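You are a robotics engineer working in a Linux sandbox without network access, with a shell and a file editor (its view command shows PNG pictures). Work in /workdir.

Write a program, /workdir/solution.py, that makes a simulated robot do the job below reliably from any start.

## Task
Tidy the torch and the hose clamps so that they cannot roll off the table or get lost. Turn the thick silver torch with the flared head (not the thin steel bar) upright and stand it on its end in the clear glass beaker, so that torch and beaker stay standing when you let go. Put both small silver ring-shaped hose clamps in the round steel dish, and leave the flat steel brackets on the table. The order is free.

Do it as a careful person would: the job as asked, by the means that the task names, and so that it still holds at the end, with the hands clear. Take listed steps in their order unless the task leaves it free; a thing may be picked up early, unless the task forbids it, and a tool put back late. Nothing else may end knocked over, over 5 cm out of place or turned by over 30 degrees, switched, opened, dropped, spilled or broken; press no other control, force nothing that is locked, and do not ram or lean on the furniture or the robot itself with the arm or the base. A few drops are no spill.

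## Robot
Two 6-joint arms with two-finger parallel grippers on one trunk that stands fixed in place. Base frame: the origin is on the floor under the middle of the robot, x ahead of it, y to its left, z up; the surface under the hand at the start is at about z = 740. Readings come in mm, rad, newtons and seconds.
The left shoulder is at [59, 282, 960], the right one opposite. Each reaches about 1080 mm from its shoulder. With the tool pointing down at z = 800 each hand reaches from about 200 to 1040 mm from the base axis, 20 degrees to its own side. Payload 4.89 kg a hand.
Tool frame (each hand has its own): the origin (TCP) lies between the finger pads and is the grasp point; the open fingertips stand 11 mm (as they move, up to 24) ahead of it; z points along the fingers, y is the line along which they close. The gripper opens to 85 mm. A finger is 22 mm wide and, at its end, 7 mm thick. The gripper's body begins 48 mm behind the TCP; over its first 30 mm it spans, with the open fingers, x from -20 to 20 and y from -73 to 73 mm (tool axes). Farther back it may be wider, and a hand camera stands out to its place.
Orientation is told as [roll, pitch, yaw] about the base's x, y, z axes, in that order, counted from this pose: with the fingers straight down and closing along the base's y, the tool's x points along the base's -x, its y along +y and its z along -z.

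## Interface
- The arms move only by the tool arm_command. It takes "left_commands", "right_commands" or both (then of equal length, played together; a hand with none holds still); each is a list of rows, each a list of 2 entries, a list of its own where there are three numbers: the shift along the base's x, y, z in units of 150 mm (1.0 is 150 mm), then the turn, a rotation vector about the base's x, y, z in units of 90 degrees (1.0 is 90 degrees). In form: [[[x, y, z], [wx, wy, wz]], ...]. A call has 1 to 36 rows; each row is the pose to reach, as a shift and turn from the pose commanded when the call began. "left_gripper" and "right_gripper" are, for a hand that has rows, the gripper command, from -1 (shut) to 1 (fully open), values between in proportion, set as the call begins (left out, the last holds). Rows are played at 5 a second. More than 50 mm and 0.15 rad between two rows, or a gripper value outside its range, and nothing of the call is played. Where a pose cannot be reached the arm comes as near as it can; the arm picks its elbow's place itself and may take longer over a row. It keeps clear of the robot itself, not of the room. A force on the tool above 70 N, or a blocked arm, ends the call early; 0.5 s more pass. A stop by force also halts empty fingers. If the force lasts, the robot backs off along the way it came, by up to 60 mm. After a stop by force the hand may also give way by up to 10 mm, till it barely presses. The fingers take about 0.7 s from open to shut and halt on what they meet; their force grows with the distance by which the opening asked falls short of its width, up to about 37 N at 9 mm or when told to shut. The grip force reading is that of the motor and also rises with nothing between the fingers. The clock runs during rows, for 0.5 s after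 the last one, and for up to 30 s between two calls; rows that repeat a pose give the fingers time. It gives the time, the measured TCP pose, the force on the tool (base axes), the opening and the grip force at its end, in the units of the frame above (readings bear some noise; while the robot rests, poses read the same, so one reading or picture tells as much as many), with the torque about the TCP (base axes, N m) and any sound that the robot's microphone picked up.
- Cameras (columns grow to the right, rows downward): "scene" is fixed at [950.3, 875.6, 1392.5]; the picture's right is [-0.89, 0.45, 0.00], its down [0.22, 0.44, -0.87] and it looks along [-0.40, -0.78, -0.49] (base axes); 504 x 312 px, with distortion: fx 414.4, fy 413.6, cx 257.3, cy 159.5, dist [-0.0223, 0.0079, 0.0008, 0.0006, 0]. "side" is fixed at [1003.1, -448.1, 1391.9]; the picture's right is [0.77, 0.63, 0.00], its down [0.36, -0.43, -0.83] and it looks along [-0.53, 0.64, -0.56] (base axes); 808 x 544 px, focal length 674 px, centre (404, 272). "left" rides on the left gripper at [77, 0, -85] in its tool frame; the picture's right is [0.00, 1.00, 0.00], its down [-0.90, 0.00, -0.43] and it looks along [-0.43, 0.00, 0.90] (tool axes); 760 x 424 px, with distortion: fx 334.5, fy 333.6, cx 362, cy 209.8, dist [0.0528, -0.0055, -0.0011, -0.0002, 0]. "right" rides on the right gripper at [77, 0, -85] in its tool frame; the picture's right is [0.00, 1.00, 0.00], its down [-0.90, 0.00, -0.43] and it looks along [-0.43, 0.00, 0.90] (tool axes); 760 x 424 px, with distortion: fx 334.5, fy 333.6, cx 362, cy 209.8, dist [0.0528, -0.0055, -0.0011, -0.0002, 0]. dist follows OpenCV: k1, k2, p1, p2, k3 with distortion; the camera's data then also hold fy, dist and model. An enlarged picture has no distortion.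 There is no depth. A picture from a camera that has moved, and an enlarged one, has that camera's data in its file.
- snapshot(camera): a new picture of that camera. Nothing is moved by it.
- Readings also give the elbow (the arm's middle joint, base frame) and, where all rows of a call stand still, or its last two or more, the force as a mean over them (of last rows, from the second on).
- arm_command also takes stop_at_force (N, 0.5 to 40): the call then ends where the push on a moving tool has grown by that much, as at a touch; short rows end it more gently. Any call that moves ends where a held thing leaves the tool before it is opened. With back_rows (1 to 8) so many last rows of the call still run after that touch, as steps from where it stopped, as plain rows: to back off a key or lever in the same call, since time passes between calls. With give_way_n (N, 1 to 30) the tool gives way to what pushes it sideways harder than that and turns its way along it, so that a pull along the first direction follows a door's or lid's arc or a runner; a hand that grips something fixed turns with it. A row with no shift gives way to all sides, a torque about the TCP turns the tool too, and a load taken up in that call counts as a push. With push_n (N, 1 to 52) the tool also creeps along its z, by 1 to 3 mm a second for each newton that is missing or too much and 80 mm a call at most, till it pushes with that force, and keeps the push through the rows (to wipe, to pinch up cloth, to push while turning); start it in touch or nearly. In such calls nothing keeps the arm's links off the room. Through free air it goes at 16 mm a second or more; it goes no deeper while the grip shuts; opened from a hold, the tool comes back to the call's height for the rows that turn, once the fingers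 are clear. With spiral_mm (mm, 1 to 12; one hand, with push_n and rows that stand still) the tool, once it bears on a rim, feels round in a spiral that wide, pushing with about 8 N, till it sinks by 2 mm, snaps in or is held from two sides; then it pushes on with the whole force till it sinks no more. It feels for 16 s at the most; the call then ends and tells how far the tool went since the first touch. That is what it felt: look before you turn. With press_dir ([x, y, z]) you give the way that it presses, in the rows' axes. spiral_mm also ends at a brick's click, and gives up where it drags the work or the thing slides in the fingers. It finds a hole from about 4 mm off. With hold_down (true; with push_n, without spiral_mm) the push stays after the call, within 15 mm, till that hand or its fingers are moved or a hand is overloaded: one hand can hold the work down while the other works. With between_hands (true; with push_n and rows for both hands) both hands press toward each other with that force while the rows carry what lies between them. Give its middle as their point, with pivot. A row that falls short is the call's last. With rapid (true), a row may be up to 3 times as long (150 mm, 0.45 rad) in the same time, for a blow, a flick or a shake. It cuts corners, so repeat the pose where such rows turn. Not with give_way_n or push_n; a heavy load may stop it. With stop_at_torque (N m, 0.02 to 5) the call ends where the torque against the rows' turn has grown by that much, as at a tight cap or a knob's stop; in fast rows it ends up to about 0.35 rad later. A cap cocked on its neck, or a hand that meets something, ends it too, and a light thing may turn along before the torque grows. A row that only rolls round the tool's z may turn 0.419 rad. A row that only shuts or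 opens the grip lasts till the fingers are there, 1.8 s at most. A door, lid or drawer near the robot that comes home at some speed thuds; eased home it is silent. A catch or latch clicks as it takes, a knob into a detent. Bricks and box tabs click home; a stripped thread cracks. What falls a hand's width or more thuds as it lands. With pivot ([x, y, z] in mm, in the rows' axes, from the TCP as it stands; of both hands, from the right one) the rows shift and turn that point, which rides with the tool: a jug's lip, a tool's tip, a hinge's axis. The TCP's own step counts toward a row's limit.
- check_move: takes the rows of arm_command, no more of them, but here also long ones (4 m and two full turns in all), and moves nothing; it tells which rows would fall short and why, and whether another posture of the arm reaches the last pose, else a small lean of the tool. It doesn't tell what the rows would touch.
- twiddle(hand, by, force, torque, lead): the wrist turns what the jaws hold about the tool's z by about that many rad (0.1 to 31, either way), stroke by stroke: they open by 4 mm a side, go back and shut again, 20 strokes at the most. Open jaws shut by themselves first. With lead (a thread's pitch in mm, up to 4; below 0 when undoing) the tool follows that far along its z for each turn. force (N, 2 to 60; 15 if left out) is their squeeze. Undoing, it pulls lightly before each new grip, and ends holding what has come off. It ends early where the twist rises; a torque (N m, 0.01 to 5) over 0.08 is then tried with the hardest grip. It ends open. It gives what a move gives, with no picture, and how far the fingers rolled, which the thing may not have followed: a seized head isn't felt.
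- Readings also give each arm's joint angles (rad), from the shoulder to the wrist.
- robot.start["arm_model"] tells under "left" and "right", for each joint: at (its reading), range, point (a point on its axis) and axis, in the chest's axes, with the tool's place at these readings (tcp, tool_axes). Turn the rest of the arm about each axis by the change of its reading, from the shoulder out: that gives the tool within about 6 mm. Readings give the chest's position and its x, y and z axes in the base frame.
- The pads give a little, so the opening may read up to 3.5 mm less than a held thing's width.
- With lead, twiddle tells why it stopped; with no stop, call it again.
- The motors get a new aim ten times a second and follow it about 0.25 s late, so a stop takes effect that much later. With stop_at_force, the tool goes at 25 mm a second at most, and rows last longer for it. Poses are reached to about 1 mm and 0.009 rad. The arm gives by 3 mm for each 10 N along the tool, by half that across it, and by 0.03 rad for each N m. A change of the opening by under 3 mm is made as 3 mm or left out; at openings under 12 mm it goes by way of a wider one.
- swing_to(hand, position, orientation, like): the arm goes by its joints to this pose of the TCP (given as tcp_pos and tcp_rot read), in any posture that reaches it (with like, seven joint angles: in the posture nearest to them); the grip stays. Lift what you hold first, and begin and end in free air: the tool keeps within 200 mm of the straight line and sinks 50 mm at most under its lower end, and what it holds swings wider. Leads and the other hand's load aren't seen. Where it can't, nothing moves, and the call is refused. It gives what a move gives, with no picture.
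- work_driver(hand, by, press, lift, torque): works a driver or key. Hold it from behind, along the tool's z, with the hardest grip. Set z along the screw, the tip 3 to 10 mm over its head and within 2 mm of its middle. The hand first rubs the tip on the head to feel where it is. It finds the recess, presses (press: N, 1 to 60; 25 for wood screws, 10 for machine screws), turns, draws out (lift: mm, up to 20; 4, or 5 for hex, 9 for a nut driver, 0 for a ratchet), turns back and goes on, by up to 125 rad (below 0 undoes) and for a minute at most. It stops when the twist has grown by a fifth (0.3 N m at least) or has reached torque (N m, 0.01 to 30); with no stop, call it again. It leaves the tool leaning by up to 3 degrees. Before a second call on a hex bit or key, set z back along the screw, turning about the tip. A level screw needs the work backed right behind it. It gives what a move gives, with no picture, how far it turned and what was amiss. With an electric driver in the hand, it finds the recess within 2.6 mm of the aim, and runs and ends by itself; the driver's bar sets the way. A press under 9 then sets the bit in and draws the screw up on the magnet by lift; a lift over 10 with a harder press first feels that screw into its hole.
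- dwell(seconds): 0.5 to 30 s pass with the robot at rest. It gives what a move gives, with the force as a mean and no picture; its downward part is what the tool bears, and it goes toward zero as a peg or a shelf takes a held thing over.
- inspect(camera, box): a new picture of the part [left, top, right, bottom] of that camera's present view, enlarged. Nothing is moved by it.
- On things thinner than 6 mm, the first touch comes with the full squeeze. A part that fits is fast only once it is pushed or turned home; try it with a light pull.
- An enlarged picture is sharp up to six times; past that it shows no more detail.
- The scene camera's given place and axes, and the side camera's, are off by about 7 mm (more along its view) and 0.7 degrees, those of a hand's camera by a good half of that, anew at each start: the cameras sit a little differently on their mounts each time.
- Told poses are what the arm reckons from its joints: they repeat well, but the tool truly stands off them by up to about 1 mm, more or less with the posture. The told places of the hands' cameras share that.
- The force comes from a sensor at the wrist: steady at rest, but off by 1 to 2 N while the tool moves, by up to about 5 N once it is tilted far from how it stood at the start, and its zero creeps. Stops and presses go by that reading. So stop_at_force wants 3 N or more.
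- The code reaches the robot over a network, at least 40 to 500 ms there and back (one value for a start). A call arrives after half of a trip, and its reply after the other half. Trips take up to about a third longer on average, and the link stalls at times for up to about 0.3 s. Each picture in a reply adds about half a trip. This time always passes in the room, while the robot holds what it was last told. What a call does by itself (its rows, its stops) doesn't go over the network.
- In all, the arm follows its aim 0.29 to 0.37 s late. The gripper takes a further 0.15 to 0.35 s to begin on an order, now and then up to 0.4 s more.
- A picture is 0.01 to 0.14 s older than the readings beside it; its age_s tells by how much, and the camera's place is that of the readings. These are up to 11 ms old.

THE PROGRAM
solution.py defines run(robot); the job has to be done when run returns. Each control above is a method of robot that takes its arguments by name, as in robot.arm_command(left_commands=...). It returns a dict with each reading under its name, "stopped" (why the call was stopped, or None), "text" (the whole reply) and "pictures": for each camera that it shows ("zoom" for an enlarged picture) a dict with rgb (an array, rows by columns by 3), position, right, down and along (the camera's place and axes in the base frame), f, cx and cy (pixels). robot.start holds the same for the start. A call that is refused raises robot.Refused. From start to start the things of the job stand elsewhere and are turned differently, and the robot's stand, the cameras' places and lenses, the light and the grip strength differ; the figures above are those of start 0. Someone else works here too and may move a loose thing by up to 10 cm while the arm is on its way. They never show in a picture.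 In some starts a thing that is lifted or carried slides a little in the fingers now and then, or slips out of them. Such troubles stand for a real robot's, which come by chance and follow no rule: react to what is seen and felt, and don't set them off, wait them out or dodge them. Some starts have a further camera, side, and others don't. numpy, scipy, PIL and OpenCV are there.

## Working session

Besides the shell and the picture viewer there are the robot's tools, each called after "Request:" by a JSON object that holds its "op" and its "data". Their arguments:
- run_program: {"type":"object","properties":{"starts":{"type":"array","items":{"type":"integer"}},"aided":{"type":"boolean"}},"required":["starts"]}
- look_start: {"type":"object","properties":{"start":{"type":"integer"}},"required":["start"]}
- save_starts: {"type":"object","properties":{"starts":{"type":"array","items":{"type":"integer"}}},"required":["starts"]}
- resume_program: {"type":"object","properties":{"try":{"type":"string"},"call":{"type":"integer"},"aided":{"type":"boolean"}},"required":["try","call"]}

Start 0 reads:
t: 0.0
left_tcp_pos: [483.4, 284.1, 1131.3]
left_tcp_rot: [0.0, -0.002, 0.002]
left_wrist_force: [0.0, 0.0, 0.0]
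left_torque: [0.0, 0.0, 0.0]
left_opening: 85.3
left_grasp_force: 0.1
left_joint angles: [0.003, -0.162, 0.0, 1.749, 1.588, 1.571, 0.005]
left_elbow: [-7.9, 413.0, 1379.1]
right_tcp_pos: [472.8, -37.1, 1151.3]
right_tcp_rot: [0.0, 0.0, 0.0]
right_wrist_force: [0.0, 0.0, 0.0]
right_torque: [0.0, 0.0, 0.0]
right_opening: 85.3
right_grasp_force: 0.1
right_joint angles: [0.508, 0.131, 0.0, 1.41, 1.539, 1.571, 0.508]
right_elbow: [104.9, -387.0, 1381.1]
chest position: [0.0, -0.1, 959.9]
chest axes: [[1.0, -0.0002, 0.0], [0.0002, 1.0, 0.0], [0.0, 0.0, 1.0]]
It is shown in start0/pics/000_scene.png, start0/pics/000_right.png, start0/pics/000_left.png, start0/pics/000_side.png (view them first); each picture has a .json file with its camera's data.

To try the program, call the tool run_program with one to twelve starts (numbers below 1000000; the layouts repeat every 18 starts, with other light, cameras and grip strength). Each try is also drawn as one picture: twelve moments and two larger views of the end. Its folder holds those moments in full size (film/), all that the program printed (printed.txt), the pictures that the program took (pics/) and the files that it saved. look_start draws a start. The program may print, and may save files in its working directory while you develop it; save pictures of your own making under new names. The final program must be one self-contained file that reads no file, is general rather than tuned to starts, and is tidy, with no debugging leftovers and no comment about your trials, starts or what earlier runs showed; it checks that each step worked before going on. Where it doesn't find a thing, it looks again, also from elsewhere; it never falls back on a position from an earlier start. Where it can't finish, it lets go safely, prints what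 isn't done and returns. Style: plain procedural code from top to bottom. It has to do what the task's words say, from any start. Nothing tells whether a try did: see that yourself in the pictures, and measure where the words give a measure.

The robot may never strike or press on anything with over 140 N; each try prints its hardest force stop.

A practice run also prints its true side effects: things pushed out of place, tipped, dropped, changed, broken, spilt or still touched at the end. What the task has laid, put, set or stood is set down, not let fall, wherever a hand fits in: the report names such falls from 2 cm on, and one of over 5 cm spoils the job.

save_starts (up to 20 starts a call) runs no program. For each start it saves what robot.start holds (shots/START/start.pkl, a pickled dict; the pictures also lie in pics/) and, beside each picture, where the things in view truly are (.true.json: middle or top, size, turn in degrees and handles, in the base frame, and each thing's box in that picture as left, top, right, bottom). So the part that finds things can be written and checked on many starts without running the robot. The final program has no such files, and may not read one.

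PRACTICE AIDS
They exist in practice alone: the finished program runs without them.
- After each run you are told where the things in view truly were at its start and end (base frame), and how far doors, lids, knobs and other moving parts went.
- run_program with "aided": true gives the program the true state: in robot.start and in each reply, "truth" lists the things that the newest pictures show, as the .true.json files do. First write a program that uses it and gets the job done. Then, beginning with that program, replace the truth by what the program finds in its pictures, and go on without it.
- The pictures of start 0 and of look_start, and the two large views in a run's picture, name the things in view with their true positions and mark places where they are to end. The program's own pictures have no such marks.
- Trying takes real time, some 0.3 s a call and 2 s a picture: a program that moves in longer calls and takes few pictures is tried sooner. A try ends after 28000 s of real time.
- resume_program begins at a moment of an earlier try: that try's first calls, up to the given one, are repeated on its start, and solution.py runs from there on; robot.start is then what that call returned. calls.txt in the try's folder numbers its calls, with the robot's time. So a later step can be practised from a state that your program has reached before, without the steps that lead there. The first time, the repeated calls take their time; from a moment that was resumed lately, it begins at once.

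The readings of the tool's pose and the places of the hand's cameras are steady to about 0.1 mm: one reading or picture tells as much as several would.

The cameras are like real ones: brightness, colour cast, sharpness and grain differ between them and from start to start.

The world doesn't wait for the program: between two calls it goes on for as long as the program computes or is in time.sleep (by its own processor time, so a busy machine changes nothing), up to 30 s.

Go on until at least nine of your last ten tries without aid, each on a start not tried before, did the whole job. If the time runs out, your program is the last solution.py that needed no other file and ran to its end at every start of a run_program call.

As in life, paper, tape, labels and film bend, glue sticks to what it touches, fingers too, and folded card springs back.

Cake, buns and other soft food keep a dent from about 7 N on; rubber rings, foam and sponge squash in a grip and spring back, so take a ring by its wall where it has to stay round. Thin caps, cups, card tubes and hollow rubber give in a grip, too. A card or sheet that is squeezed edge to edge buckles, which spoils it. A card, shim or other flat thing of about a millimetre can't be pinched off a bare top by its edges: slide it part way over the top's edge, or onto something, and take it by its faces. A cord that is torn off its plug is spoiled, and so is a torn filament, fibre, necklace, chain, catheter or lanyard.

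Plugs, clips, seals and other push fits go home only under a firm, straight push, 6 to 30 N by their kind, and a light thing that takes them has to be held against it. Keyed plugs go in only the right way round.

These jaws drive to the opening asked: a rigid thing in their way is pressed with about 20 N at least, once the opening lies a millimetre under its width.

```bash
cd /workdir; ls -laR . | head -50; cat start0/pics/*.json; nproc; python3 -V
```

```text
.:
total 16
drwxr-xr-x  4 agent agent 4096 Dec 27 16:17 .
drwxr-xr-x 22 root  root  4096 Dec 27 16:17 ..
drwxr-xr-x  2 agent agent 4096 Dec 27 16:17 pics
drwxr-xr-x  3 agent agent 4096 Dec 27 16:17 start0

./pics:
total 8
drwxr-xr-x 2 agent agent 4096 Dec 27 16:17 .
drwxr-xr-x 4 agent agent 4096 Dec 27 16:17 ..

./start0:
total 12
drwxr-xr-x 3 agent agent 4096 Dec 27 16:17 .
drwxr-xr-x 4 agent agent 4096 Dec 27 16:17 ..
drwxr-xr-x 2 agent agent 4096 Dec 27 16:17 pics

./start0/pics:
total 1720
drwxr-xr-x 2 agent agent   4096 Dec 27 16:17 .
drwxr-xr-x 3 agent agent   4096 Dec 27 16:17 ..
-rw-r--r-- 1 agent agent    273 Jan  1  1970 000_left.json
-rw-r--r-- 1 agent agent 444139 Jan  1  1970 000_left.png
-rw-r--r-- 1 agent agent    272 Jan  1  1970 000_right.json
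-rw-r--r-- 1 agent agent 386099 Jan  1  1970 000_right.png
-rw-r--r-- 1 agent agent    274 Jan  1  1970 000_scene.json
-rw-r--r-- 1 agent agent 273288 Jan  1  1970 000_scene.png
-rw-r--r-- 1 agent agent    195 Jan  1  1970 000_side.json
-rw-r--r-- 1 agent agent 625899 Jan  1  1970 000_side.png
{"position": [406.9, 283.5, 1216.2], "right": [-0.0006, 1.0, -0.0015], "down": [0.902, 0.0012, 0.4317], "along": [0.4317, -0.0011, -0.902], "f": 334.5, "cx": 362.0, "cy": 209.8, "fy": 333.6, "dist": [0.0528, -0.0055, -0.0011, -0.0002, 0], "model": "radial", "age_s": 0.103}{"position": [395.1, -37.5, 1236.4], "right": [0.0006, 1.0, -0.0015], "down": [0.903, 0.0001, 0.4296], "along": [0.4296, -0.0016, -0.903], "f": 334.5, "cx": 362.0, "cy": 209.8, "fy": 333.6, "dist": [0.0528, -0.0055, -0.0011, -0.0002, 0], "model": "radial", "age_s": 0.106}{"position": [950.3, 875.6, 1392.5], "right": [-0.8909, 0.4542, 0.0], "down": [0.2236, 0.4385, -0.8705], "along": [-0.3954, -0.7755, -0.4922], "f": 414.4, "cx": 257.3, "cy": 159.5, "fy": 413.6, "dist": [-0.0223, 0.0079, 0.0008, 0.0006, 0], "model": "radial", "age_s": 0.113}{"position": [1003.1, -448.1, 1391.9], "right": [0.7728, 0.6347, 0.0], "down": [0.3567, -0.4343, -0.8271], "along": [-0.525, 0.6392, -0.562], "f": 674.4, "cx": 404.0, "cy": 272.0, "age_s": 0.123}2
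Python 3.13.15
```

View /workdir/start0/pics/000_scene.png

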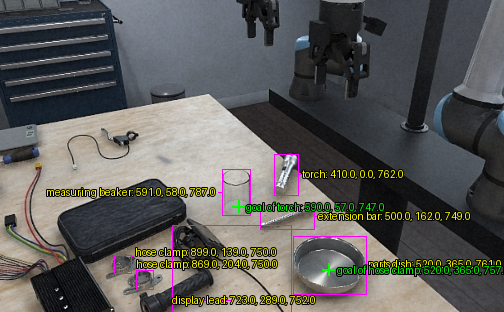

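View /workdir/start0/pics/000_side.png

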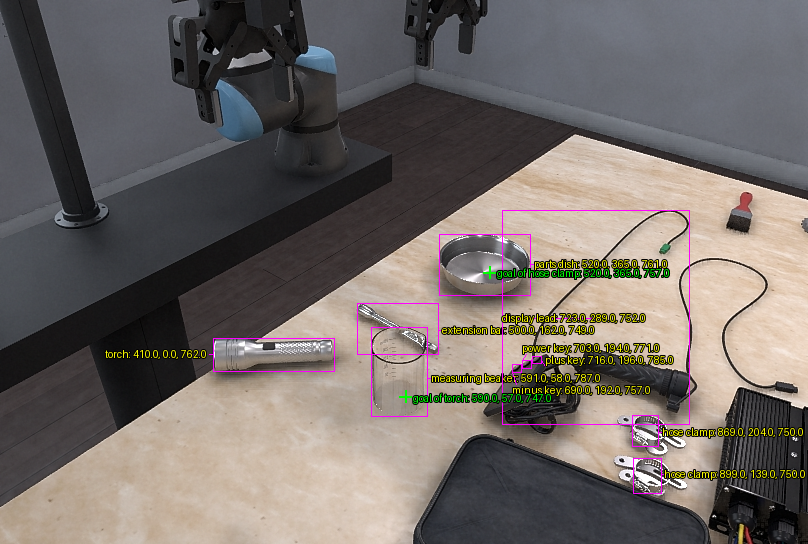

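View /workdir/start0/pics/000_left.png

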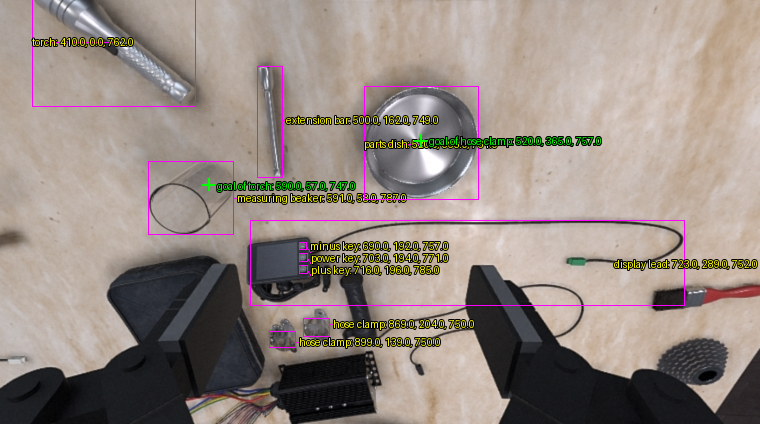

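View /workdir/start0/pics/000_right.png

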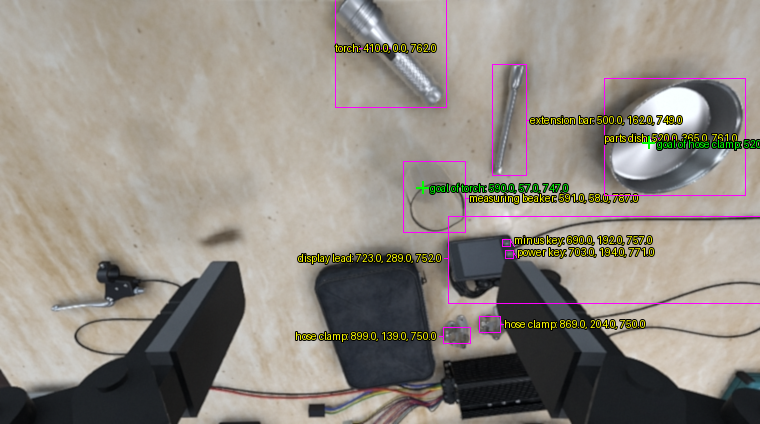

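Request:
{"op": "save_starts", "data": {"starts": [0,1,2,3,4,5,6,7,8,9,10,11,12,13,14,15,16,17]}}

```text
shots/0: start.pkl, pics/000_scene.true.json, pics/000_right.true.json, pics/000_left.true.json, pics/000_side.true.json
shots/1: start.pkl, pics/000_scene.true.json, pics/000_right.true.json, pics/000_left.true.json, pics/000_side.true.json
shots/2: start.pkl, pics/000_scene.true.json, pics/000_right.true.json, pics/000_left.true.json, pics/000_side.true.json
shots/3: start.pkl, pics/000_scene.true.json, pics/000_right.true.json, pics/000_left.true.json, pics/000_side.true.json
shots/4: start.pkl, pics/000_scene.true.json, pics/000_right.true.json, pics/000_left.true.json, pics/000_side.true.json
shots/5: start.pkl, pics/000_scene.true.json, pics/000_right.true.json, pics/000_left.true.json, pics/000_side.true.json
shots/6: start.pkl, pics/000_scene.true.json, pics/000_right.true.json, pics/000_left.true.json, pics/000_side.true.json
shots/7: start.pkl, pics/000_scene.true.json, pics/000_right.true.json, pics/000_left.true.json, pics/000_side.true.json
shots/8: start.pkl, pics/000_scene.true.json, pics/000_right.true.json, pics/000_left.true.json, pics/000_side.true.json
shots/9: start.pkl, pics/000_scene.true.json, pics/000_right.true.json, pics/000_left.true.json, pics/000_side.true.json
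shots/10: start.pkl, pics/000_scene.true.json, pics/000_right.true.json, pics/000_left.true.json, pics/000_side.true.json
shots/11: start.pkl, pics/000_scene.true.json, pics/000_right.true.json, pics/000_left.true.json, pics/000_side.true.json
shots/12: start.pkl, pics/000_scene.true.json, pics/000_right.true.json, pics/000_left.true.json, pics/000_side.true.json
shots/13: start.pkl, pics/000_scene.true.json, pics/000_right.true.json, pics/000_left.true.json, pics/000_side.true.json
shots/14: start.pkl, pics/000_scene.true.json, pics/000_right.true.json, pics/000_left.true.json, pics/000_side.true.json
shots/15: start.pkl, pics/000_scene.true.json, pics/000_right.true.json, pics/000_left.true.json, pics/000_side.true.json
shots/16: start.pkl, pics/000_scene.true.json, pics/000_right.true.json, pics/000_left.true.json, pics/000_side.true.json
shots/17: start.pkl, pics/000_scene.true.json, pics/000_right.true.json, pics/000_left.true.json, pics/000_side.true.json
```

```bash
cd /workdir; ls shots/0/pics shots/1/pics; cat shots/0/pics/000_side.true.json; echo; python3 -c "
import pickle
s=pickle.load(open('shots/0/start.pkl','rb'))
for k,v in s.items():
    if k=='pictures':
        for c,p in v.items(): print(c,{a:(b if a!='rgb' else b.shape) for a,b in p.items()})
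    else: print(k,repr(v))
"; pip list 2>/dev/null; free -g
```

```text
shots/0/pics:
000_left.json
000_left.png
000_left.true.json
000_right.json
000_right.png
000_right.true.json
000_scene.json
000_scene.png
000_scene.true.json
000_side.json
000_side.png
000_side.true.json

shots/1/pics:
000_left.json
000_left.png
000_left.true.json
000_right.json
000_right.png
000_right.true.json
000_scene.json
000_scene.png
000_scene.true.json
000_side.json
000_side.png
000_side.true.json
{"time_s": 0.0, "things": [{"name": "torch", "centre": [410.0, 0.0, 762.0], "size": [167.0, 44.0, 44.0], "yaw": -134.0, "tilt": 0, "foot_top_z": [740.0, 784.0], "handles": [[425.0, 17.0, 758.0]], "box": [213, 338, 334, 371]}, {"name": "measuring beaker", "centre": [591.0, 58.0, 787.0], "size": [75.0, 71.0, 95.0], "yaw": -115.0, "tilt": 0, "foot_top_z": [740.0, 835.0], "box": [371, 327, 427, 416]}, {"name": "hose clamp", "centre": [869.0, 204.0, 750.0], "size": [49.0, 26.0, 12.0], "yaw": -90.0, "tilt": 0, "foot_top_z": [744.0, 756.0], "box": [632, 415, 658, 446]}, {"name": "parts dish", "centre": [520.0, 365.0, 761.0], "size": [150.0, 146.0, 42.0], "yaw": 143.0, "tilt": 0, "foot_top_z": [740.0, 782.0], "box": [439, 234, 530, 295]}, {"name": "hose clamp", "centre": [899.0, 139.0, 750.0], "size": [49.0, 26.0, 12.0], "yaw": -90.0, "tilt": 0, "foot_top_z": [744.0, 756.0], "box": [633, 458, 661, 493]}, {"name": "extension bar", "centre": [500.0, 162.0, 749.0], "size": [150.0, 18.0, 19.0], "yaw": 0.0, "tilt": 0, "foot_top_z": [740.0, 759.0], "box": [357, 303, 438, 354]}, {"name": "plus key", "centre": [716.0, 196.0, 785.0], "handles": [[715.0, 196.0, 786.0]], "moves": "slides", "axis": [0.72, 0.1, -0.69], "now": -0.0, "shut_open": [0.0, 2.0], "box": [532, 356, 541, 363]}, {"name": "power key", "centre": [703.0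, 194.0, 771.0], "handles": [[702.0, 194.0, 772.0]], "moves": "slides", "axis": [0.72, 0.1, -0.69], "now": -0.0, "shut_open": [0.0, 2.0], "box": [522, 360, 531, 368]}, {"name": "minus key", "centre": [690.0, 192.0, 757.0], "handles": [[689.0, 192.0, 759.0]], "moves": "slides", "axis": [0.72, 0.1, -0.69], "now": -0.0, "shut_open": [0.0, 2.0], "box": [512, 364, 521, 372]}, {"name": "display lead", "centre": [723.0, 289.0, 752.0], "corners": [[771.0, 118.0, 780.0], [708.0, 790.0, 742.0], [673.0, 792.0, 742.0], [721.0, 117.0, 749.0]], "top_z": 786.0, "box": [502, 210, 689, 424]}]}
stopped None
text 't: 0.0\nleft_tcp_pos: [483.4, 284.1, 1131.3]\nleft_tcp_rot: [0.0, -0.002, 0.002]\nleft_wrist_force: [0.0, 0.0, 0.0]\nleft_torque: [0.0, 0.0, 0.0]\nleft_opening: 85.3\nleft_grasp_force: 0.1\nleft_joint angles: [0.003, -0.162, 0.0, 1.749, 1.588, 1.571, 0.005]\nleft_elbow: [-7.9, 413.0, 1379.1]\nright_tcp_pos: [472.8, -37.1, 1151.3]\nright_tcp_rot: [0.0, 0.0, 0.0]\nright_wrist_force: [0.0, 0.0, 0.0]\nright_torque: [0.0, 0.0, 0.0]\nright_opening: 85.3\nright_grasp_force: 0.1\nright_joint angles: [0.508, 0.131, 0.0, 1.41, 1.539, 1.571, 0.508]\nright_elbow: [104.9, -387.0, 1381.1]\nchest position: [0.0, -0.1, 959.9]\nchest axes: [[1.0, -0.0002, 0.0], [0.0002, 1.0, 0.0], [0.0, 0.0, 1.0]]'
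t 0.0
left_tcp_pos [483.4, 284.1, 1131.3]
left_tcp_rot [0.0, -0.002, 0.002]
left_wrist_force [0.0, 0.0, 0.0]
left_torque [0.0, 0.0, 0.0]
left_opening 85.3
left_grasp_force 0.1
left_joint angles [0.003, -0.162, 0.0, 1.749, 1.588, 1.571, 0.005]
left_elbow [-7.9, 413.0, 1379.1]
right_tcp_pos [472.8, -37.1, 1151.3]
right_tcp_rot [0.0, 0.0, 0.0]
right_wrist_force [0.0, 0.0, 0.0]
right_torque [0.0, 0.0, 0.0]
right_opening 85.3
right_grasp_force 0.1
right_joint angles [0.508, 0.131, 0.0, 1.41, 1.539, 1.571, 0.508]
right_elbow [104.9, -387.0, 1381.1]
chest position [0.0, -0.1, 959.9]
chest axes [[1.0, -0.0002, 0.0], [0.0002, 1.0, 0.0], [0.0, 0.0, 1.0]]
scene {'position': array([ 950.3,  875.6, 1392.5]), 'right': array([-0.8909,  0.4542,  0.    ]), 'down': array([ 0.2236,  0.4385, -0.8705]), 'along': array([-0.3954, -0.7755, -0.4922]), 'f': 414.4, 'cx': 257.3, 'cy': 159.5, 'fy': 413.6, 'dist': array([-0.0223,  0.0079,  0.0008,  0.0006,  0.    ]), 'model': 'radial', 'age_s': 0.113, 'rgb': (312, 504, 3)}
right {'position': array([ 395.1,  -37.5, 1236.4]), 'right': array([ 6.0e-04,  1.0e+00, -1.5e-03]), 'down': array([9.030e-01, 1.000e-04, 4.296e-01]), 'along': array([ 0.4296, -0.0016, -0.903 ]), 'f': 334.5, 'cx': 362.0, 'cy': 209.8, 'fy': 333.6, 'dist': array([ 0.0528, -0.0055, -0.0011, -0.0002,  0.    ]), 'model': 'radial', 'age_s': 0.106, 'rgb': (424, 760, 3)}
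left {'position': array([ 406.9,  283.5, 1216.2]), 'right': array([-6.0e-04,  1.0e+00, -1.5e-03]), 'down': array([0.902 , 0.0012, 0.4317]), 'along': array([ 0.4317, -0.0011, -0.902 ]), 'f': 334.5, 'cx': 362.0, 'cy': 209.8, 'fy': 333.6, 'dist': array([ 0.0528, -0.0055, -0.0011, -0.0002,  0.    ]), 'model': 'radial', 'age_s': 0.103, 'rgb': (424, 760, 3)}
side {'position': array([1003.1, -448.1, 1391.9]), 'right': array([0.7728, 0.6347, 0.    ]), 'down': array([ 0.3567, -0.4343, -0.8271]), 'along': array([-0.525 ,  0.6392, -0.562 ]), 'f': 674.4, 'cx': 404.0, 'cy': 272.0, 'age_s': 0.123, 'rgb': (544, 808, 3)}
arm_model {'left': {'at': [0.00384, -0.16162, 0.0, 1.74847, 1.58895, 1.57045, 0.00489], 'range': [[-2.96706, 2.96706], [-1.65806, 1.95477], [0.0, 0.0], [0.03491, 2.86234], [-1.15192, 4.76475], [-2.96706, 2.96706], [-3.05433, 3.05433]], 'point': [[60.0, 420.0, 0.0], [59.5, 282.0, 0.0], [59.5, 282.0, 0.0], [-8.4, 413.3, 419.5], [383.5, 411.8, 413.2], [383.1, 284.8, 413.2], [483.3, 284.3, 313.4]], 'axis': [[0.0, 0.0, -1.0], [0.0039, 1.0, 0.0], [0.0, 0.0, 0.0], [0.0039, 1.0, 0.0], [-0.0039, -1.0, 0.0], [1.0, -0.0039, 0.0022], [-0.0022, 0.0004, 1.0]], 'slides': [False, False, False, False, False, False, False], 'tcp': [483.6, 284.3, 171.3], 'tool_axes': [[-1.0, -0.0011, -0.0022], [-0.0011, 1.0, -0.0004], [0.0022, -0.0004, -1.0]]}, 'right': {'at': [0.50772, 0.13055, 0.0, 1.40953, 1.53938, 1.57097, 0.50807], 'range': [[-2.96706, 2.96706], [-1.65806, 1.95477], [0.0, 0.0], [0.03491, 2.86234], [-1.15192, 4.76475], [-2.96706, 2.96706], [-3.05433, 3.05433]], 'point': [[60.0, -420.0, 0.0], [-7.1, -299.4, 0.0], [-7.1, -299.4, 0.0], [104.9, -387.0, 421.4], [447.3, -196.5, 433.4], [385.6, -85.5, 433.4], [472.9, -36.9, 333.4]], 'axis': [[0.0, 0.0, 1.0], [-0.4862, 0.8738, 0.0], [0.0, 0.0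, 0.0], [-0.4862, 0.8738, 0.0], [0.4862, -0.8738, 0.0], [-0.8738, -0.4862, 0.0006], [-0.0005, -0.0004, -1.0]], 'slides': [False, False, False, False, False, False, False], 'tcp': [472.8, -37.0, 191.3], 'tool_axes': [[-1.0, 0.0003, 0.0005], [0.0003, 1.0, -0.0004], [-0.0005, -0.0004, -1.0]]}}
               total        used        free      shared  buff/cache   available
Mem:               3           0           3           0           0           3
Swap:              0           0           0
```

```bash
cd /workdir; cat > summ.py <<'E'
import json,glob,pickle,sys
for s in map(int,sys.argv[1:]):
    th={}
    for f in sorted(glob.glob(f'shots/{s}/pics/*.true.json')):
        for t in json.load(open(f))['things']:
            if 'size' in t: th[(t['name'],tuple(t['centre']))]=t
    st=pickle.load(open(f'shots/{s}/start.pkl','rb'))
    print(s,list(st['pictures']),st['left_tcp_pos'],st['right_tcp_pos'],st['chest position'])
    for k in sorted(th):
        t=th[k];print('   ',t['name'],t['centre'],t['size'],t['yaw'],t['tilt'],t['foot_top_z'],t.get('handles',''))
E
python3 summ.py $(seq 0 17); python3 -c "
import numpy,scipy,cv2,PIL;print(numpy.__version__,scipy.__version__,cv2.__version__,PIL.__version__)"; python3 -c "import sklearn"; python3 -c "import torch"; python3 -c "import matplotlib"; which gcc g++ cc
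```

```text
0 ['scene', 'right', 'left', 'side'] [483.4, 284.1, 1131.3] [472.8, -37.1, 1151.3] [0.0, -0.1, 959.9]
    extension bar [500.0, 162.0, 749.0] [150.0, 18.0, 19.0] 0.0 0 [740.0, 759.0] 
    hose clamp [869.0, 204.0, 750.0] [49.0, 26.0, 12.0] -90.0 0 [744.0, 756.0] 
    hose clamp [899.0, 139.0, 750.0] [49.0, 26.0, 12.0] -90.0 0 [744.0, 756.0] 
    measuring beaker [591.0, 58.0, 787.0] [75.0, 71.0, 95.0] -115.0 0 [740.0, 835.0] 
    parts dish [520.0, 365.0, 761.0] [150.0, 146.0, 42.0] 143.0 0 [740.0, 782.0] 
    torch [410.0, 0.0, 762.0] [167.0, 44.0, 44.0] -134.0 0 [740.0, 784.0] [[425.0, 17.0, 758.0]]
1 ['scene', 'right', 'left', 'side'] [468.0, 77.8, 1136.3] [496.0, -259.8, 1089.3] [0.0, 0.1, 960.0]
    extension bar [500.0, -130.0, 749.0] [150.0, 18.0, 19.0] 0.0 0 [740.0, 759.0] 
    hose clamp [869.0, 204.0, 750.0] [49.0, 26.0, 12.0] -90.0 0 [744.0, 756.0] 
    hose clamp [899.0, 139.0, 750.0] [49.0, 26.0, 12.0] -90.0 0 [744.0, 756.0] 
    measuring beaker [522.0, -611.0, 787.0] [75.0, 71.0, 95.0] 43.0 0 [740.0, 835.0] 
    parts dish [480.0, 222.0, 761.0] [150.0, 146.0, 42.0] 20.0 0 [740.0, 782.0] 
    torch [603.0, -420.0, 762.0] [167.0, 44.0, 44.0] -103.0 0 [740.0, 784.0] [[607.0, -397.0, 758.0]]
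2 ['scene', 'right', 'left', 'side'] [605.2, 400.2, 1141.6] [468.3, -77.0, 1144.3] [0.0, -0.0, 960.0]
    extension bar [435.0, 90.0, 749.0] [150.0, 18.0, 19.0] 0.0 0 [740.0, 759.0] 
    handlebar display [733.0, 219.0, 767.0] [138.0, 106.0, 55.0] -90.0 1 [739.0, 796.0] 
    hose clamp [869.0, 254.0, 750.0] [49.0, 26.0, 12.0] -90.0 0 [744.0, 756.0] 
    hose clamp [899.0, 189.0, 750.0] [49.0, 26.0, 12.0] -90.0 0 [744.0, 756.0] 
    measuring beaker [408.0, -215.0, 787.0] [75.0, 71.0, 95.0] -54.0 0 [740.0, 835.0] 
    parts dish [508.0, 373.0, 761.0] [150.0, 146.0, 42.0] 157.0 0 [740.0, 782.0] 
    torch [494.0, -77.0, 762.0] [167.0, 44.0, 44.0] 37.0 0 [740.0, 784.0] [[476.0, -92.0, 758.0]]
3 ['scene', 'right', 'left', 'side'] [513.5, 326.0, 1152.5] [644.8, -243.2, 1093.2] [0.1, -0.1, 959.9]
    cut-off brake [768.0, -408.0, 756.0] [68.0, 84.0, 32.0] -90.0 0 [740.0, 772.0] 
    hose clamp [869.0, 254.0, 750.0] [49.0, 26.0, 12.0] -90.0 0 [744.0, 756.0] 
    hose clamp [899.0, 189.0, 750.0] [49.0, 26.0, 12.0] -90.0 0 [744.0, 756.0] 
    measuring beaker [590.0, -281.0, 787.0] [75.0, 71.0, 95.0] -82.0 0 [740.0, 835.0] 
    parts dish [521.0, 275.0, 761.0] [150.0, 146.0, 42.0] -159.0 0 [740.0, 782.0] 
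    torch [459.0, -161.0, 762.0] [167.0, 44.0, 44.0] -22.0 0 [740.0, 784.0] [[437.0, -153.0, 758.0]]
4 ['scene', 'right', 'left', 'side'] [539.5, 152.9, 1152.1] [504.2, -243.4, 1129.3] [0.1, -0.1, 960.1]
    extension bar [550.0, -6.0, 749.0] [150.0, 18.0, 19.0] 0.0 0 [740.0, 759.0] 
    hose clamp [919.0, 204.0, 750.0] [49.0, 26.0, 12.0] -90.0 0 [744.0, 756.0] 
    hose clamp [949.0, 139.0, 750.0] [49.0, 26.0, 12.0] -90.0 0 [744.0, 756.0] 
    measuring beaker [434.0, -528.0, 787.0] [75.0, 71.0, 95.0] 7.0 0 [740.0, 835.0] 
    parts dish [530.0, 185.0, 761.0] [150.0, 146.0, 42.0] 107.0 0 [740.0, 782.0] 
    torch [590.0, -206.0, 762.0] [167.0, 44.0, 44.0] 87.0 0 [740.0, 784.0] [[590.0, -229.0, 758.0]]
5 ['scene', 'right', 'left', 'side'] [615.1, 391.7, 1150.4] [635.1, -205.8, 1097.8] [0.2, 0.1, 960.1]
    cut-off brake [768.0, -358.0, 756.0] [68.0, 84.0, 32.0] -90.0 0 [740.0, 772.0] 
    handlebar display [733.0, 269.0, 767.0] [138.0, 106.0, 55.0] -90.0 1 [739.0, 796.0] 
    hose clamp [869.0, 304.0, 750.0] [49.0, 26.0, 12.0] -90.0 0 [744.0, 756.0] 
    hose clamp [899.0, 239.0, 750.0] [49.0, 26.0, 12.0] -90.0 0 [744.0, 756.0] 
    measuring beaker [610.0, -238.0, 787.0] [75.0, 71.0, 95.0] 11.0 0 [740.0, 835.0] 
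    parts dish [410.0, 348.0, 761.0] [150.0, 146.0, 42.0] 82.0 0 [740.0, 782.0] 
    torch [597.0, -91.0, 762.0] [167.0, 44.0, 44.0] 30.0 0 [740.0, 784.0] [[577.0, -104.0, 758.0]]
6 ['scene', 'right', 'left', 'side'] [536.5, 161.3, 1108.7] [651.3, -310.8, 1058.4] [0.1, -0.1, 960.0]
    brake plug [950.0, -257.0, 744.0] [12.0, 8.0, 27.0] 0.0 90 [740.0, 748.0] 
    cut-off brake [768.0, -358.0, 756.0] [68.0, 84.0, 32.0] -90.0 0 [740.0, 772.0] 
    extension bar [500.0, -52.0, 749.0] [150.0, 18.0, 19.0] 0.0 0 [740.0, 759.0] 
    handlebar display [733.0, 269.0, 767.0] [138.0, 106.0, 55.0] -90.0 1 [739.0, 796.0] 
    hose clamp [869.0, 304.0, 750.0] [49.0, 26.0, 12.0] -90.0 0 [744.0, 756.0] 
    hose clamp [899.0, 239.0, 750.0] [49.0, 26.0, 12.0] -90.0 0 [744.0, 756.0] 
    measuring beaker [477.0, -596.0, 787.0] [75.0, 71.0, 95.0] 113.0 0 [740.0, 835.0] 
    parts dish [473.0, 91.0, 761.0] [150.0, 146.0, 42.0] 20.0 0 [740.0, 782.0] 
    torch [573.0, -164.0, 762.0] [167.0, 44.0, 44.0] -34.0 0 [740.0, 784.0] [[553.0, -152.0, 758.0]]
7 ['scene', 'right', 'left', 'side'] [466.6, 492.2, 1137.7] [474.1, 16.5, 1117.8] [-0.2, 0.0, 960.0]
    extension bar [450.0, 293.0, 749.0] [150.0, 18.0, 19.0] 0.0 0 [740.0, 759.0] 
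    hose clamp [819.0, 304.0, 750.0] [49.0, 26.0, 12.0] -90.0 0 [744.0, 756.0] 
    hose clamp [849.0, 239.0, 750.0] [49.0, 26.0, 12.0] -90.0 0 [744.0, 756.0] 
    measuring beaker [542.0, -58.0, 787.0] [75.0, 71.0, 95.0] -32.0 0 [740.0, 835.0] 
    parts dish [468.0, 648.0, 761.0] [150.0, 146.0, 42.0] 110.0 0 [740.0, 782.0] 
    torch [554.0, 76.0, 762.0] [167.0, 44.0, 44.0] 171.0 0 [740.0, 784.0] [[577.0, 73.0, 758.0]]
8 ['scene', 'right', 'left', 'side'] [472.4, 395.2, 1054.4] [551.8, -98.7, 1055.7] [-0.1, 0.1, 960.0]
    extension bar [500.0, 241.0, 749.0] [150.0, 18.0, 19.0] 0.0 0 [740.0, 759.0] 
    handlebar display [733.0, 219.0, 767.0] [138.0, 106.0, 55.0] -90.0 1 [739.0, 796.0] 
    hose clamp [869.0, 254.0, 750.0] [49.0, 26.0, 12.0] -90.0 0 [744.0, 756.0] 
    hose clamp [899.0, 189.0, 750.0] [49.0, 26.0, 12.0] -90.0 0 [744.0, 756.0] 
    measuring beaker [526.0, -305.0, 787.0] [75.0, 71.0, 95.0] 98.0 0 [740.0, 835.0] 
    parts dish [526.0, 486.0, 761.0] [150.0, 146.0, 42.0] 132.0 0 [740.0, 782.0] 
    torch [583.0, 62.0, 762.0] [167.0, 44.0, 44.0] 66.0 0 [740.0, 784.0] [[574.0, 40.0, 758.0]]
9 ['scene', 'right', 'left', 'side'] [470.1, 386.0, 1148.6] [470.1, -64.0, 1125.6] [-0.1, -0.0, 960.1]
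    extension bar [500.0, 218.0, 749.0] [150.0, 18.0, 19.0] 0.0 0 [740.0, 759.0] 
    hose clamp [869.0, 204.0, 750.0] [49.0, 26.0, 12.0] -90.0 0 [744.0, 756.0] 
    hose clamp [899.0, 139.0, 750.0] [49.0, 26.0, 12.0] -90.0 0 [744.0, 756.0] 
    measuring beaker [498.0, -109.0, 787.0] [75.0, 71.0, 95.0] -161.0 0 [740.0, 835.0] 
    parts dish [480.0, 476.0, 761.0] [150.0, 146.0, 42.0] 116.0 0 [740.0, 782.0] 
    torch [492.0, 52.0, 762.0] [167.0, 44.0, 44.0] 133.0 0 [740.0, 784.0] [[508.0, 36.0, 758.0]]
10 ['scene', 'right', 'left', 'side'] [537.4, 362.0, 1141.6] [643.1, -133.9, 1048.1] [0.0, 0.1, 960.1]
    cut-off brake [768.0, -408.0, 756.0] [68.0, 84.0, 32.0] -90.0 0 [740.0, 772.0] 
    extension bar [500.0, 140.0, 749.0] [150.0, 18.0, 19.0] 0.0 0 [740.0, 759.0] 
    handlebar display [733.0, 219.0, 767.0] [138.0, 106.0, 55.0] -90.0 1 [739.0, 796.0] 
    hose clamp [869.0, 254.0, 750.0] [49.0, 26.0, 12.0] -90.0 0 [744.0, 756.0] 
    hose clamp [899.0, 189.0, 750.0] [49.0, 26.0, 12.0] -90.0 0 [744.0, 756.0] 
    measuring beaker [475.0, -132.0, 787.0] [75.0, 71.0, 95.0] 88.0 0 [740.0, 835.0] 
    parts dish [512.0, 407.0, 761.0] [150.0, 146.0, 42.0] -36.0 0 [740.0, 782.0] 
    torch [638.0, 48.0, 762.0] [167.0, 44.0, 44.0] 106.0 0 [740.0, 784.0] [[645.0, 26.0, 758.0]]
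    zip case [868.0, 38.0, 754.0] [179.0, 279.0, 28.0] -78.0 0 [740.0, 768.0] 
11 ['scene', 'right', 'left', 'side'] [563.8, 377.7, 1112.3] [559.7, -28.2, 1061.9] [-0.2, -0.0, 960.0]
    extension bar [500.0, 221.0, 749.0] [150.0, 18.0, 19.0] 0.0 0 [740.0, 759.0] 
    handlebar display [733.0, 269.0, 767.0] [138.0, 106.0, 55.0] -90.0 1 [739.0, 796.0] 
    hose clamp [869.0, 304.0, 750.0] [49.0, 26.0, 12.0] -90.0 0 [744.0, 756.0] 
    hose clamp [899.0, 239.0, 750.0] [49.0, 26.0, 12.0] -90.0 0 [744.0, 756.0] 
    measuring beaker [396.0, -208.0, 787.0] [75.0, 71.0, 95.0] 154.0 0 [740.0, 835.0] 
    parts dish [528.0, 560.0, 761.0] [150.0, 146.0, 42.0] 109.0 0 [740.0, 782.0] 
    torch [593.0, -33.0, 762.0] [167.0, 44.0, 44.0] 141.0 0 [740.0, 784.0] [[612.0, -47.0, 758.0]]
12 ['scene', 'right', 'left', 'side'] [603.5, 140.2, 1052.8] [489.2, -273.0, 1152.9] [-0.0, 0.1, 960.0]
    extension bar [550.0, -79.0, 749.0] [150.0, 18.0, 19.0] 0.0 0 [740.0, 759.0] 
    handlebar display [783.0, 169.0, 767.0] [138.0, 106.0, 55.0] -90.0 1 [739.0, 796.0] 
    hose clamp [919.0, 204.0, 750.0] [49.0, 26.0, 12.0] -90.0 0 [744.0, 756.0] 
    hose clamp [949.0, 139.0, 750.0] [49.0, 26.0, 12.0] -90.0 0 [744.0, 756.0] 
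    measuring beaker [614.0, -485.0, 787.0] [75.0, 71.0, 95.0] 40.0 0 [740.0, 835.0] 
    parts dish [518.0, 90.0, 761.0] [150.0, 146.0, 42.0] -52.0 0 [740.0, 782.0] 
    torch [648.0, -240.0, 762.0] [167.0, 44.0, 44.0] -156.0 0 [740.0, 784.0] [[669.0, -230.0, 758.0]]
13 ['scene', 'right', 'left', 'side'] [540.5, 374.6, 1121.6] [585.1, -192.2, 1123.7] [0.0, -0.1, 960.0]
    handlebar display [733.0, 269.0, 767.0] [138.0, 106.0, 55.0] -90.0 1 [739.0, 796.0] 
    hose clamp [869.0, 304.0, 750.0] [49.0, 26.0, 12.0] -90.0 0 [744.0, 756.0] 
    hose clamp [899.0, 239.0, 750.0] [49.0, 26.0, 12.0] -90.0 0 [744.0, 756.0] 
    measuring beaker [449.0, -227.0, 787.0] [75.0, 71.0, 95.0] -145.0 0 [740.0, 835.0] 
    parts dish [499.0, 412.0, 761.0] [150.0, 146.0, 42.0] 13.0 0 [740.0, 782.0] 
    torch [623.0, -160.0, 762.0] [167.0, 44.0, 44.0] 114.0 0 [740.0, 784.0] [[633.0, -181.0, 758.0]]
14 ['scene', 'right', 'left', 'side'] [677.9, 337.0, 1073.8] [541.1, -145.0, 1099.7] [-0.1, 0.1, 960.0]
    axle plate [831.0, 244.0, 742.0] [27.0, 49.0, 4.0] -90.0 0 [740.0, 744.0] 
    handlebar display [683.0, 219.0, 767.0] [138.0, 106.0, 55.0] -90.0 1 [739.0, 796.0] 
    hose clamp [819.0, 254.0, 750.0] [49.0, 26.0, 12.0] -90.0 0 [744.0, 756.0] 
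    hose clamp [849.0, 189.0, 750.0] [49.0, 26.0, 12.0] -90.0 0 [744.0, 756.0] 
    measuring beaker [552.0, -348.0, 787.0] [75.0, 71.0, 95.0] -8.0 0 [740.0, 835.0] 
    parts dish [511.0, 409.0, 761.0] [150.0, 146.0, 42.0] -98.0 0 [740.0, 782.0] 
    torch [414.0, -16.0, 762.0] [167.0, 44.0, 44.0] -38.0 0 [740.0, 784.0] [[395.0, -2.0, 758.0]]
    torque arm [828.0, 265.0, 742.0] [26.0, 84.0, 4.0] -90.0 0 [740.0, 744.0] 
    twist throttle [830.0, 335.0, 761.0] [64.0, 23.0, 41.0] -78.0 0 [740.0, 781.0] 
15 ['scene', 'right', 'left', 'side'] [516.4, 218.3, 1062.0] [529.0, -187.0, 1061.1] [-0.2, -0.0, 960.0]
    cut-off brake [718.0, -408.0, 756.0] [68.0, 84.0, 32.0] -90.0 0 [740.0, 772.0] 
    extension bar [450.0, -9.0, 749.0] [150.0, 18.0, 19.0] 0.0 0 [740.0, 759.0] 
    handlebar display [683.0, 219.0, 767.0] [138.0, 106.0, 55.0] -90.0 1 [739.0, 796.0] 
    hose clamp [819.0, 254.0, 750.0] [49.0, 26.0, 12.0] -90.0 0 [744.0, 756.0] 
    hose clamp [849.0, 189.0, 750.0] [49.0, 26.0, 12.0] -90.0 0 [744.0, 756.0] 
    measuring beaker [410.0, -368.0, 787.0] [75.0, 71.0, 95.0] -16.0 0 [740.0, 835.0] 
    parts dish [395.0, 137.0, 761.0] [150.0, 146.0, 42.0] 133.0 0 [740.0, 782.0] 
    torch [484.0, -193.0, 762.0] [167.0, 44.0, 44.0] -75.0 0 [740.0, 784.0] [[477.0, -171.0, 758.0]]
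    torque arm [828.0, 265.0, 742.0] [26.0, 84.0, 4.0] -90.0 0 [740.0, 744.0] 
16 ['scene', 'right', 'left', 'side'] [532.5, 362.1, 1093.1] [552.2, -95.6, 1113.3] [-0.2, 0.2, 960.0]
    extension bar [450.0, 201.0, 749.0] [150.0, 18.0, 19.0] 0.0 0 [740.0, 759.0] 
    handlebar display [683.0, 219.0, 767.0] [138.0, 106.0, 55.0] -90.0 1 [739.0, 796.0] 
    hose clamp [819.0, 254.0, 750.0] [49.0, 26.0, 12.0] -90.0 0 [744.0, 756.0] 
    hose clamp [849.0, 189.0, 750.0] [49.0, 26.0, 12.0] -90.0 0 [744.0, 756.0] 
    measuring beaker [470.0, -231.0, 787.0] [75.0, 71.0, 95.0] 117.0 0 [740.0, 835.0] 
    parts dish [365.0, 427.0, 761.0] [150.0, 146.0, 42.0] 11.0 0 [740.0, 782.0] 
    torch [411.0, 62.0, 762.0] [167.0, 44.0, 44.0] 104.0 0 [740.0, 784.0] [[417.0, 40.0, 758.0]]
    twist throttle [830.0, 335.0, 761.0] [64.0, 23.0, 41.0] -78.0 0 [740.0, 781.0] 
17 ['scene', 'right', 'left', 'side'] [593.8, 402.5, 1057.5] [550.2, -108.1, 1112.7] [0.2, 0.1, 960.0]
    extension bar [500.0, 60.0, 749.0] [150.0, 18.0, 19.0] 0.0 0 [740.0, 759.0] 
    handlebar display [733.0, 219.0, 767.0] [138.0, 106.0, 55.0] -90.0 1 [739.0, 796.0] 
    hose clamp [869.0, 254.0, 750.0] [49.0, 26.0, 12.0] -90.0 0 [744.0, 756.0] 
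    hose clamp [899.0, 189.0, 750.0] [49.0, 26.0, 12.0] -90.0 0 [744.0, 756.0] 
    measuring beaker [625.0, -276.0, 787.0] [75.0, 71.0, 95.0] -132.0 0 [740.0, 835.0] 
    parts dish [422.0, 395.0, 761.0] [150.0, 146.0, 42.0] 162.0 0 [740.0, 782.0] 
    torch [461.0, -105.0, 762.0] [167.0, 44.0, 44.0] 81.0 0 [740.0, 784.0] [[458.0, -128.0, 758.0]]
    torque arm [878.0, 265.0, 742.0] [26.0, 84.0, 4.0] -90.0 0 [740.0, 744.0] 
    twist throttle [880.0, 335.0, 761.0] [64.0, 23.0, 41.0] -78.0 0 [740.0, 781.0] 
2.3.5 1.16.1 4.12.0 12.3.0Traceback (most recent call last):
  File "<string>", line 1, in <module>
    import sklearn
ModuleNotFoundError: No module named 'sklearn'
Traceback (most recent call last):
  File "<string>", line 1, in <module>
    import torch
ModuleNotFoundError: No module named 'torch'
Traceback (most recent call last):
  File "<string>", line 1, in <module>
    import matplotlib
ModuleNotFoundError: No module named 'matplotlib'
which: no gcc in (/usr/local/sbin:/usr/local/bin:/usr/sbin:/usr/bin:/sbin:/bin)
which: no g++ in (/usr/local/sbin:/usr/local/bin:/usr/sbin:/usr/bin:/sbin:/bin)
which: no cc in (/usr/local/sbin:/usr/local/bin:/usr/sbin:/usr/bin:/sbin:/bin)
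```

```bash
cd /workdir; mkdir -p v; python3 -c "
import pickle,numpy as np
from PIL import Image,ImageDraw
for cam in ['left','right']:
  for g in range(3):
    im=Image.new('RGB',(760*2,424*3))
    for i in range(6):
        s=g*6+i
        st=pickle.load(open(f'shots/{s}/start.pkl','rb'))
        a=Image.fromarray(st['pictures'][cam]['rgb']);ImageDraw.Draw(a).text((5,5),str(s),fill=(255,0,0))
        im.paste(a,((i%2)*760,(i//2)*424))
    im.save(f'v/{cam}{g}.png')
"
```

```text
(no output)
```

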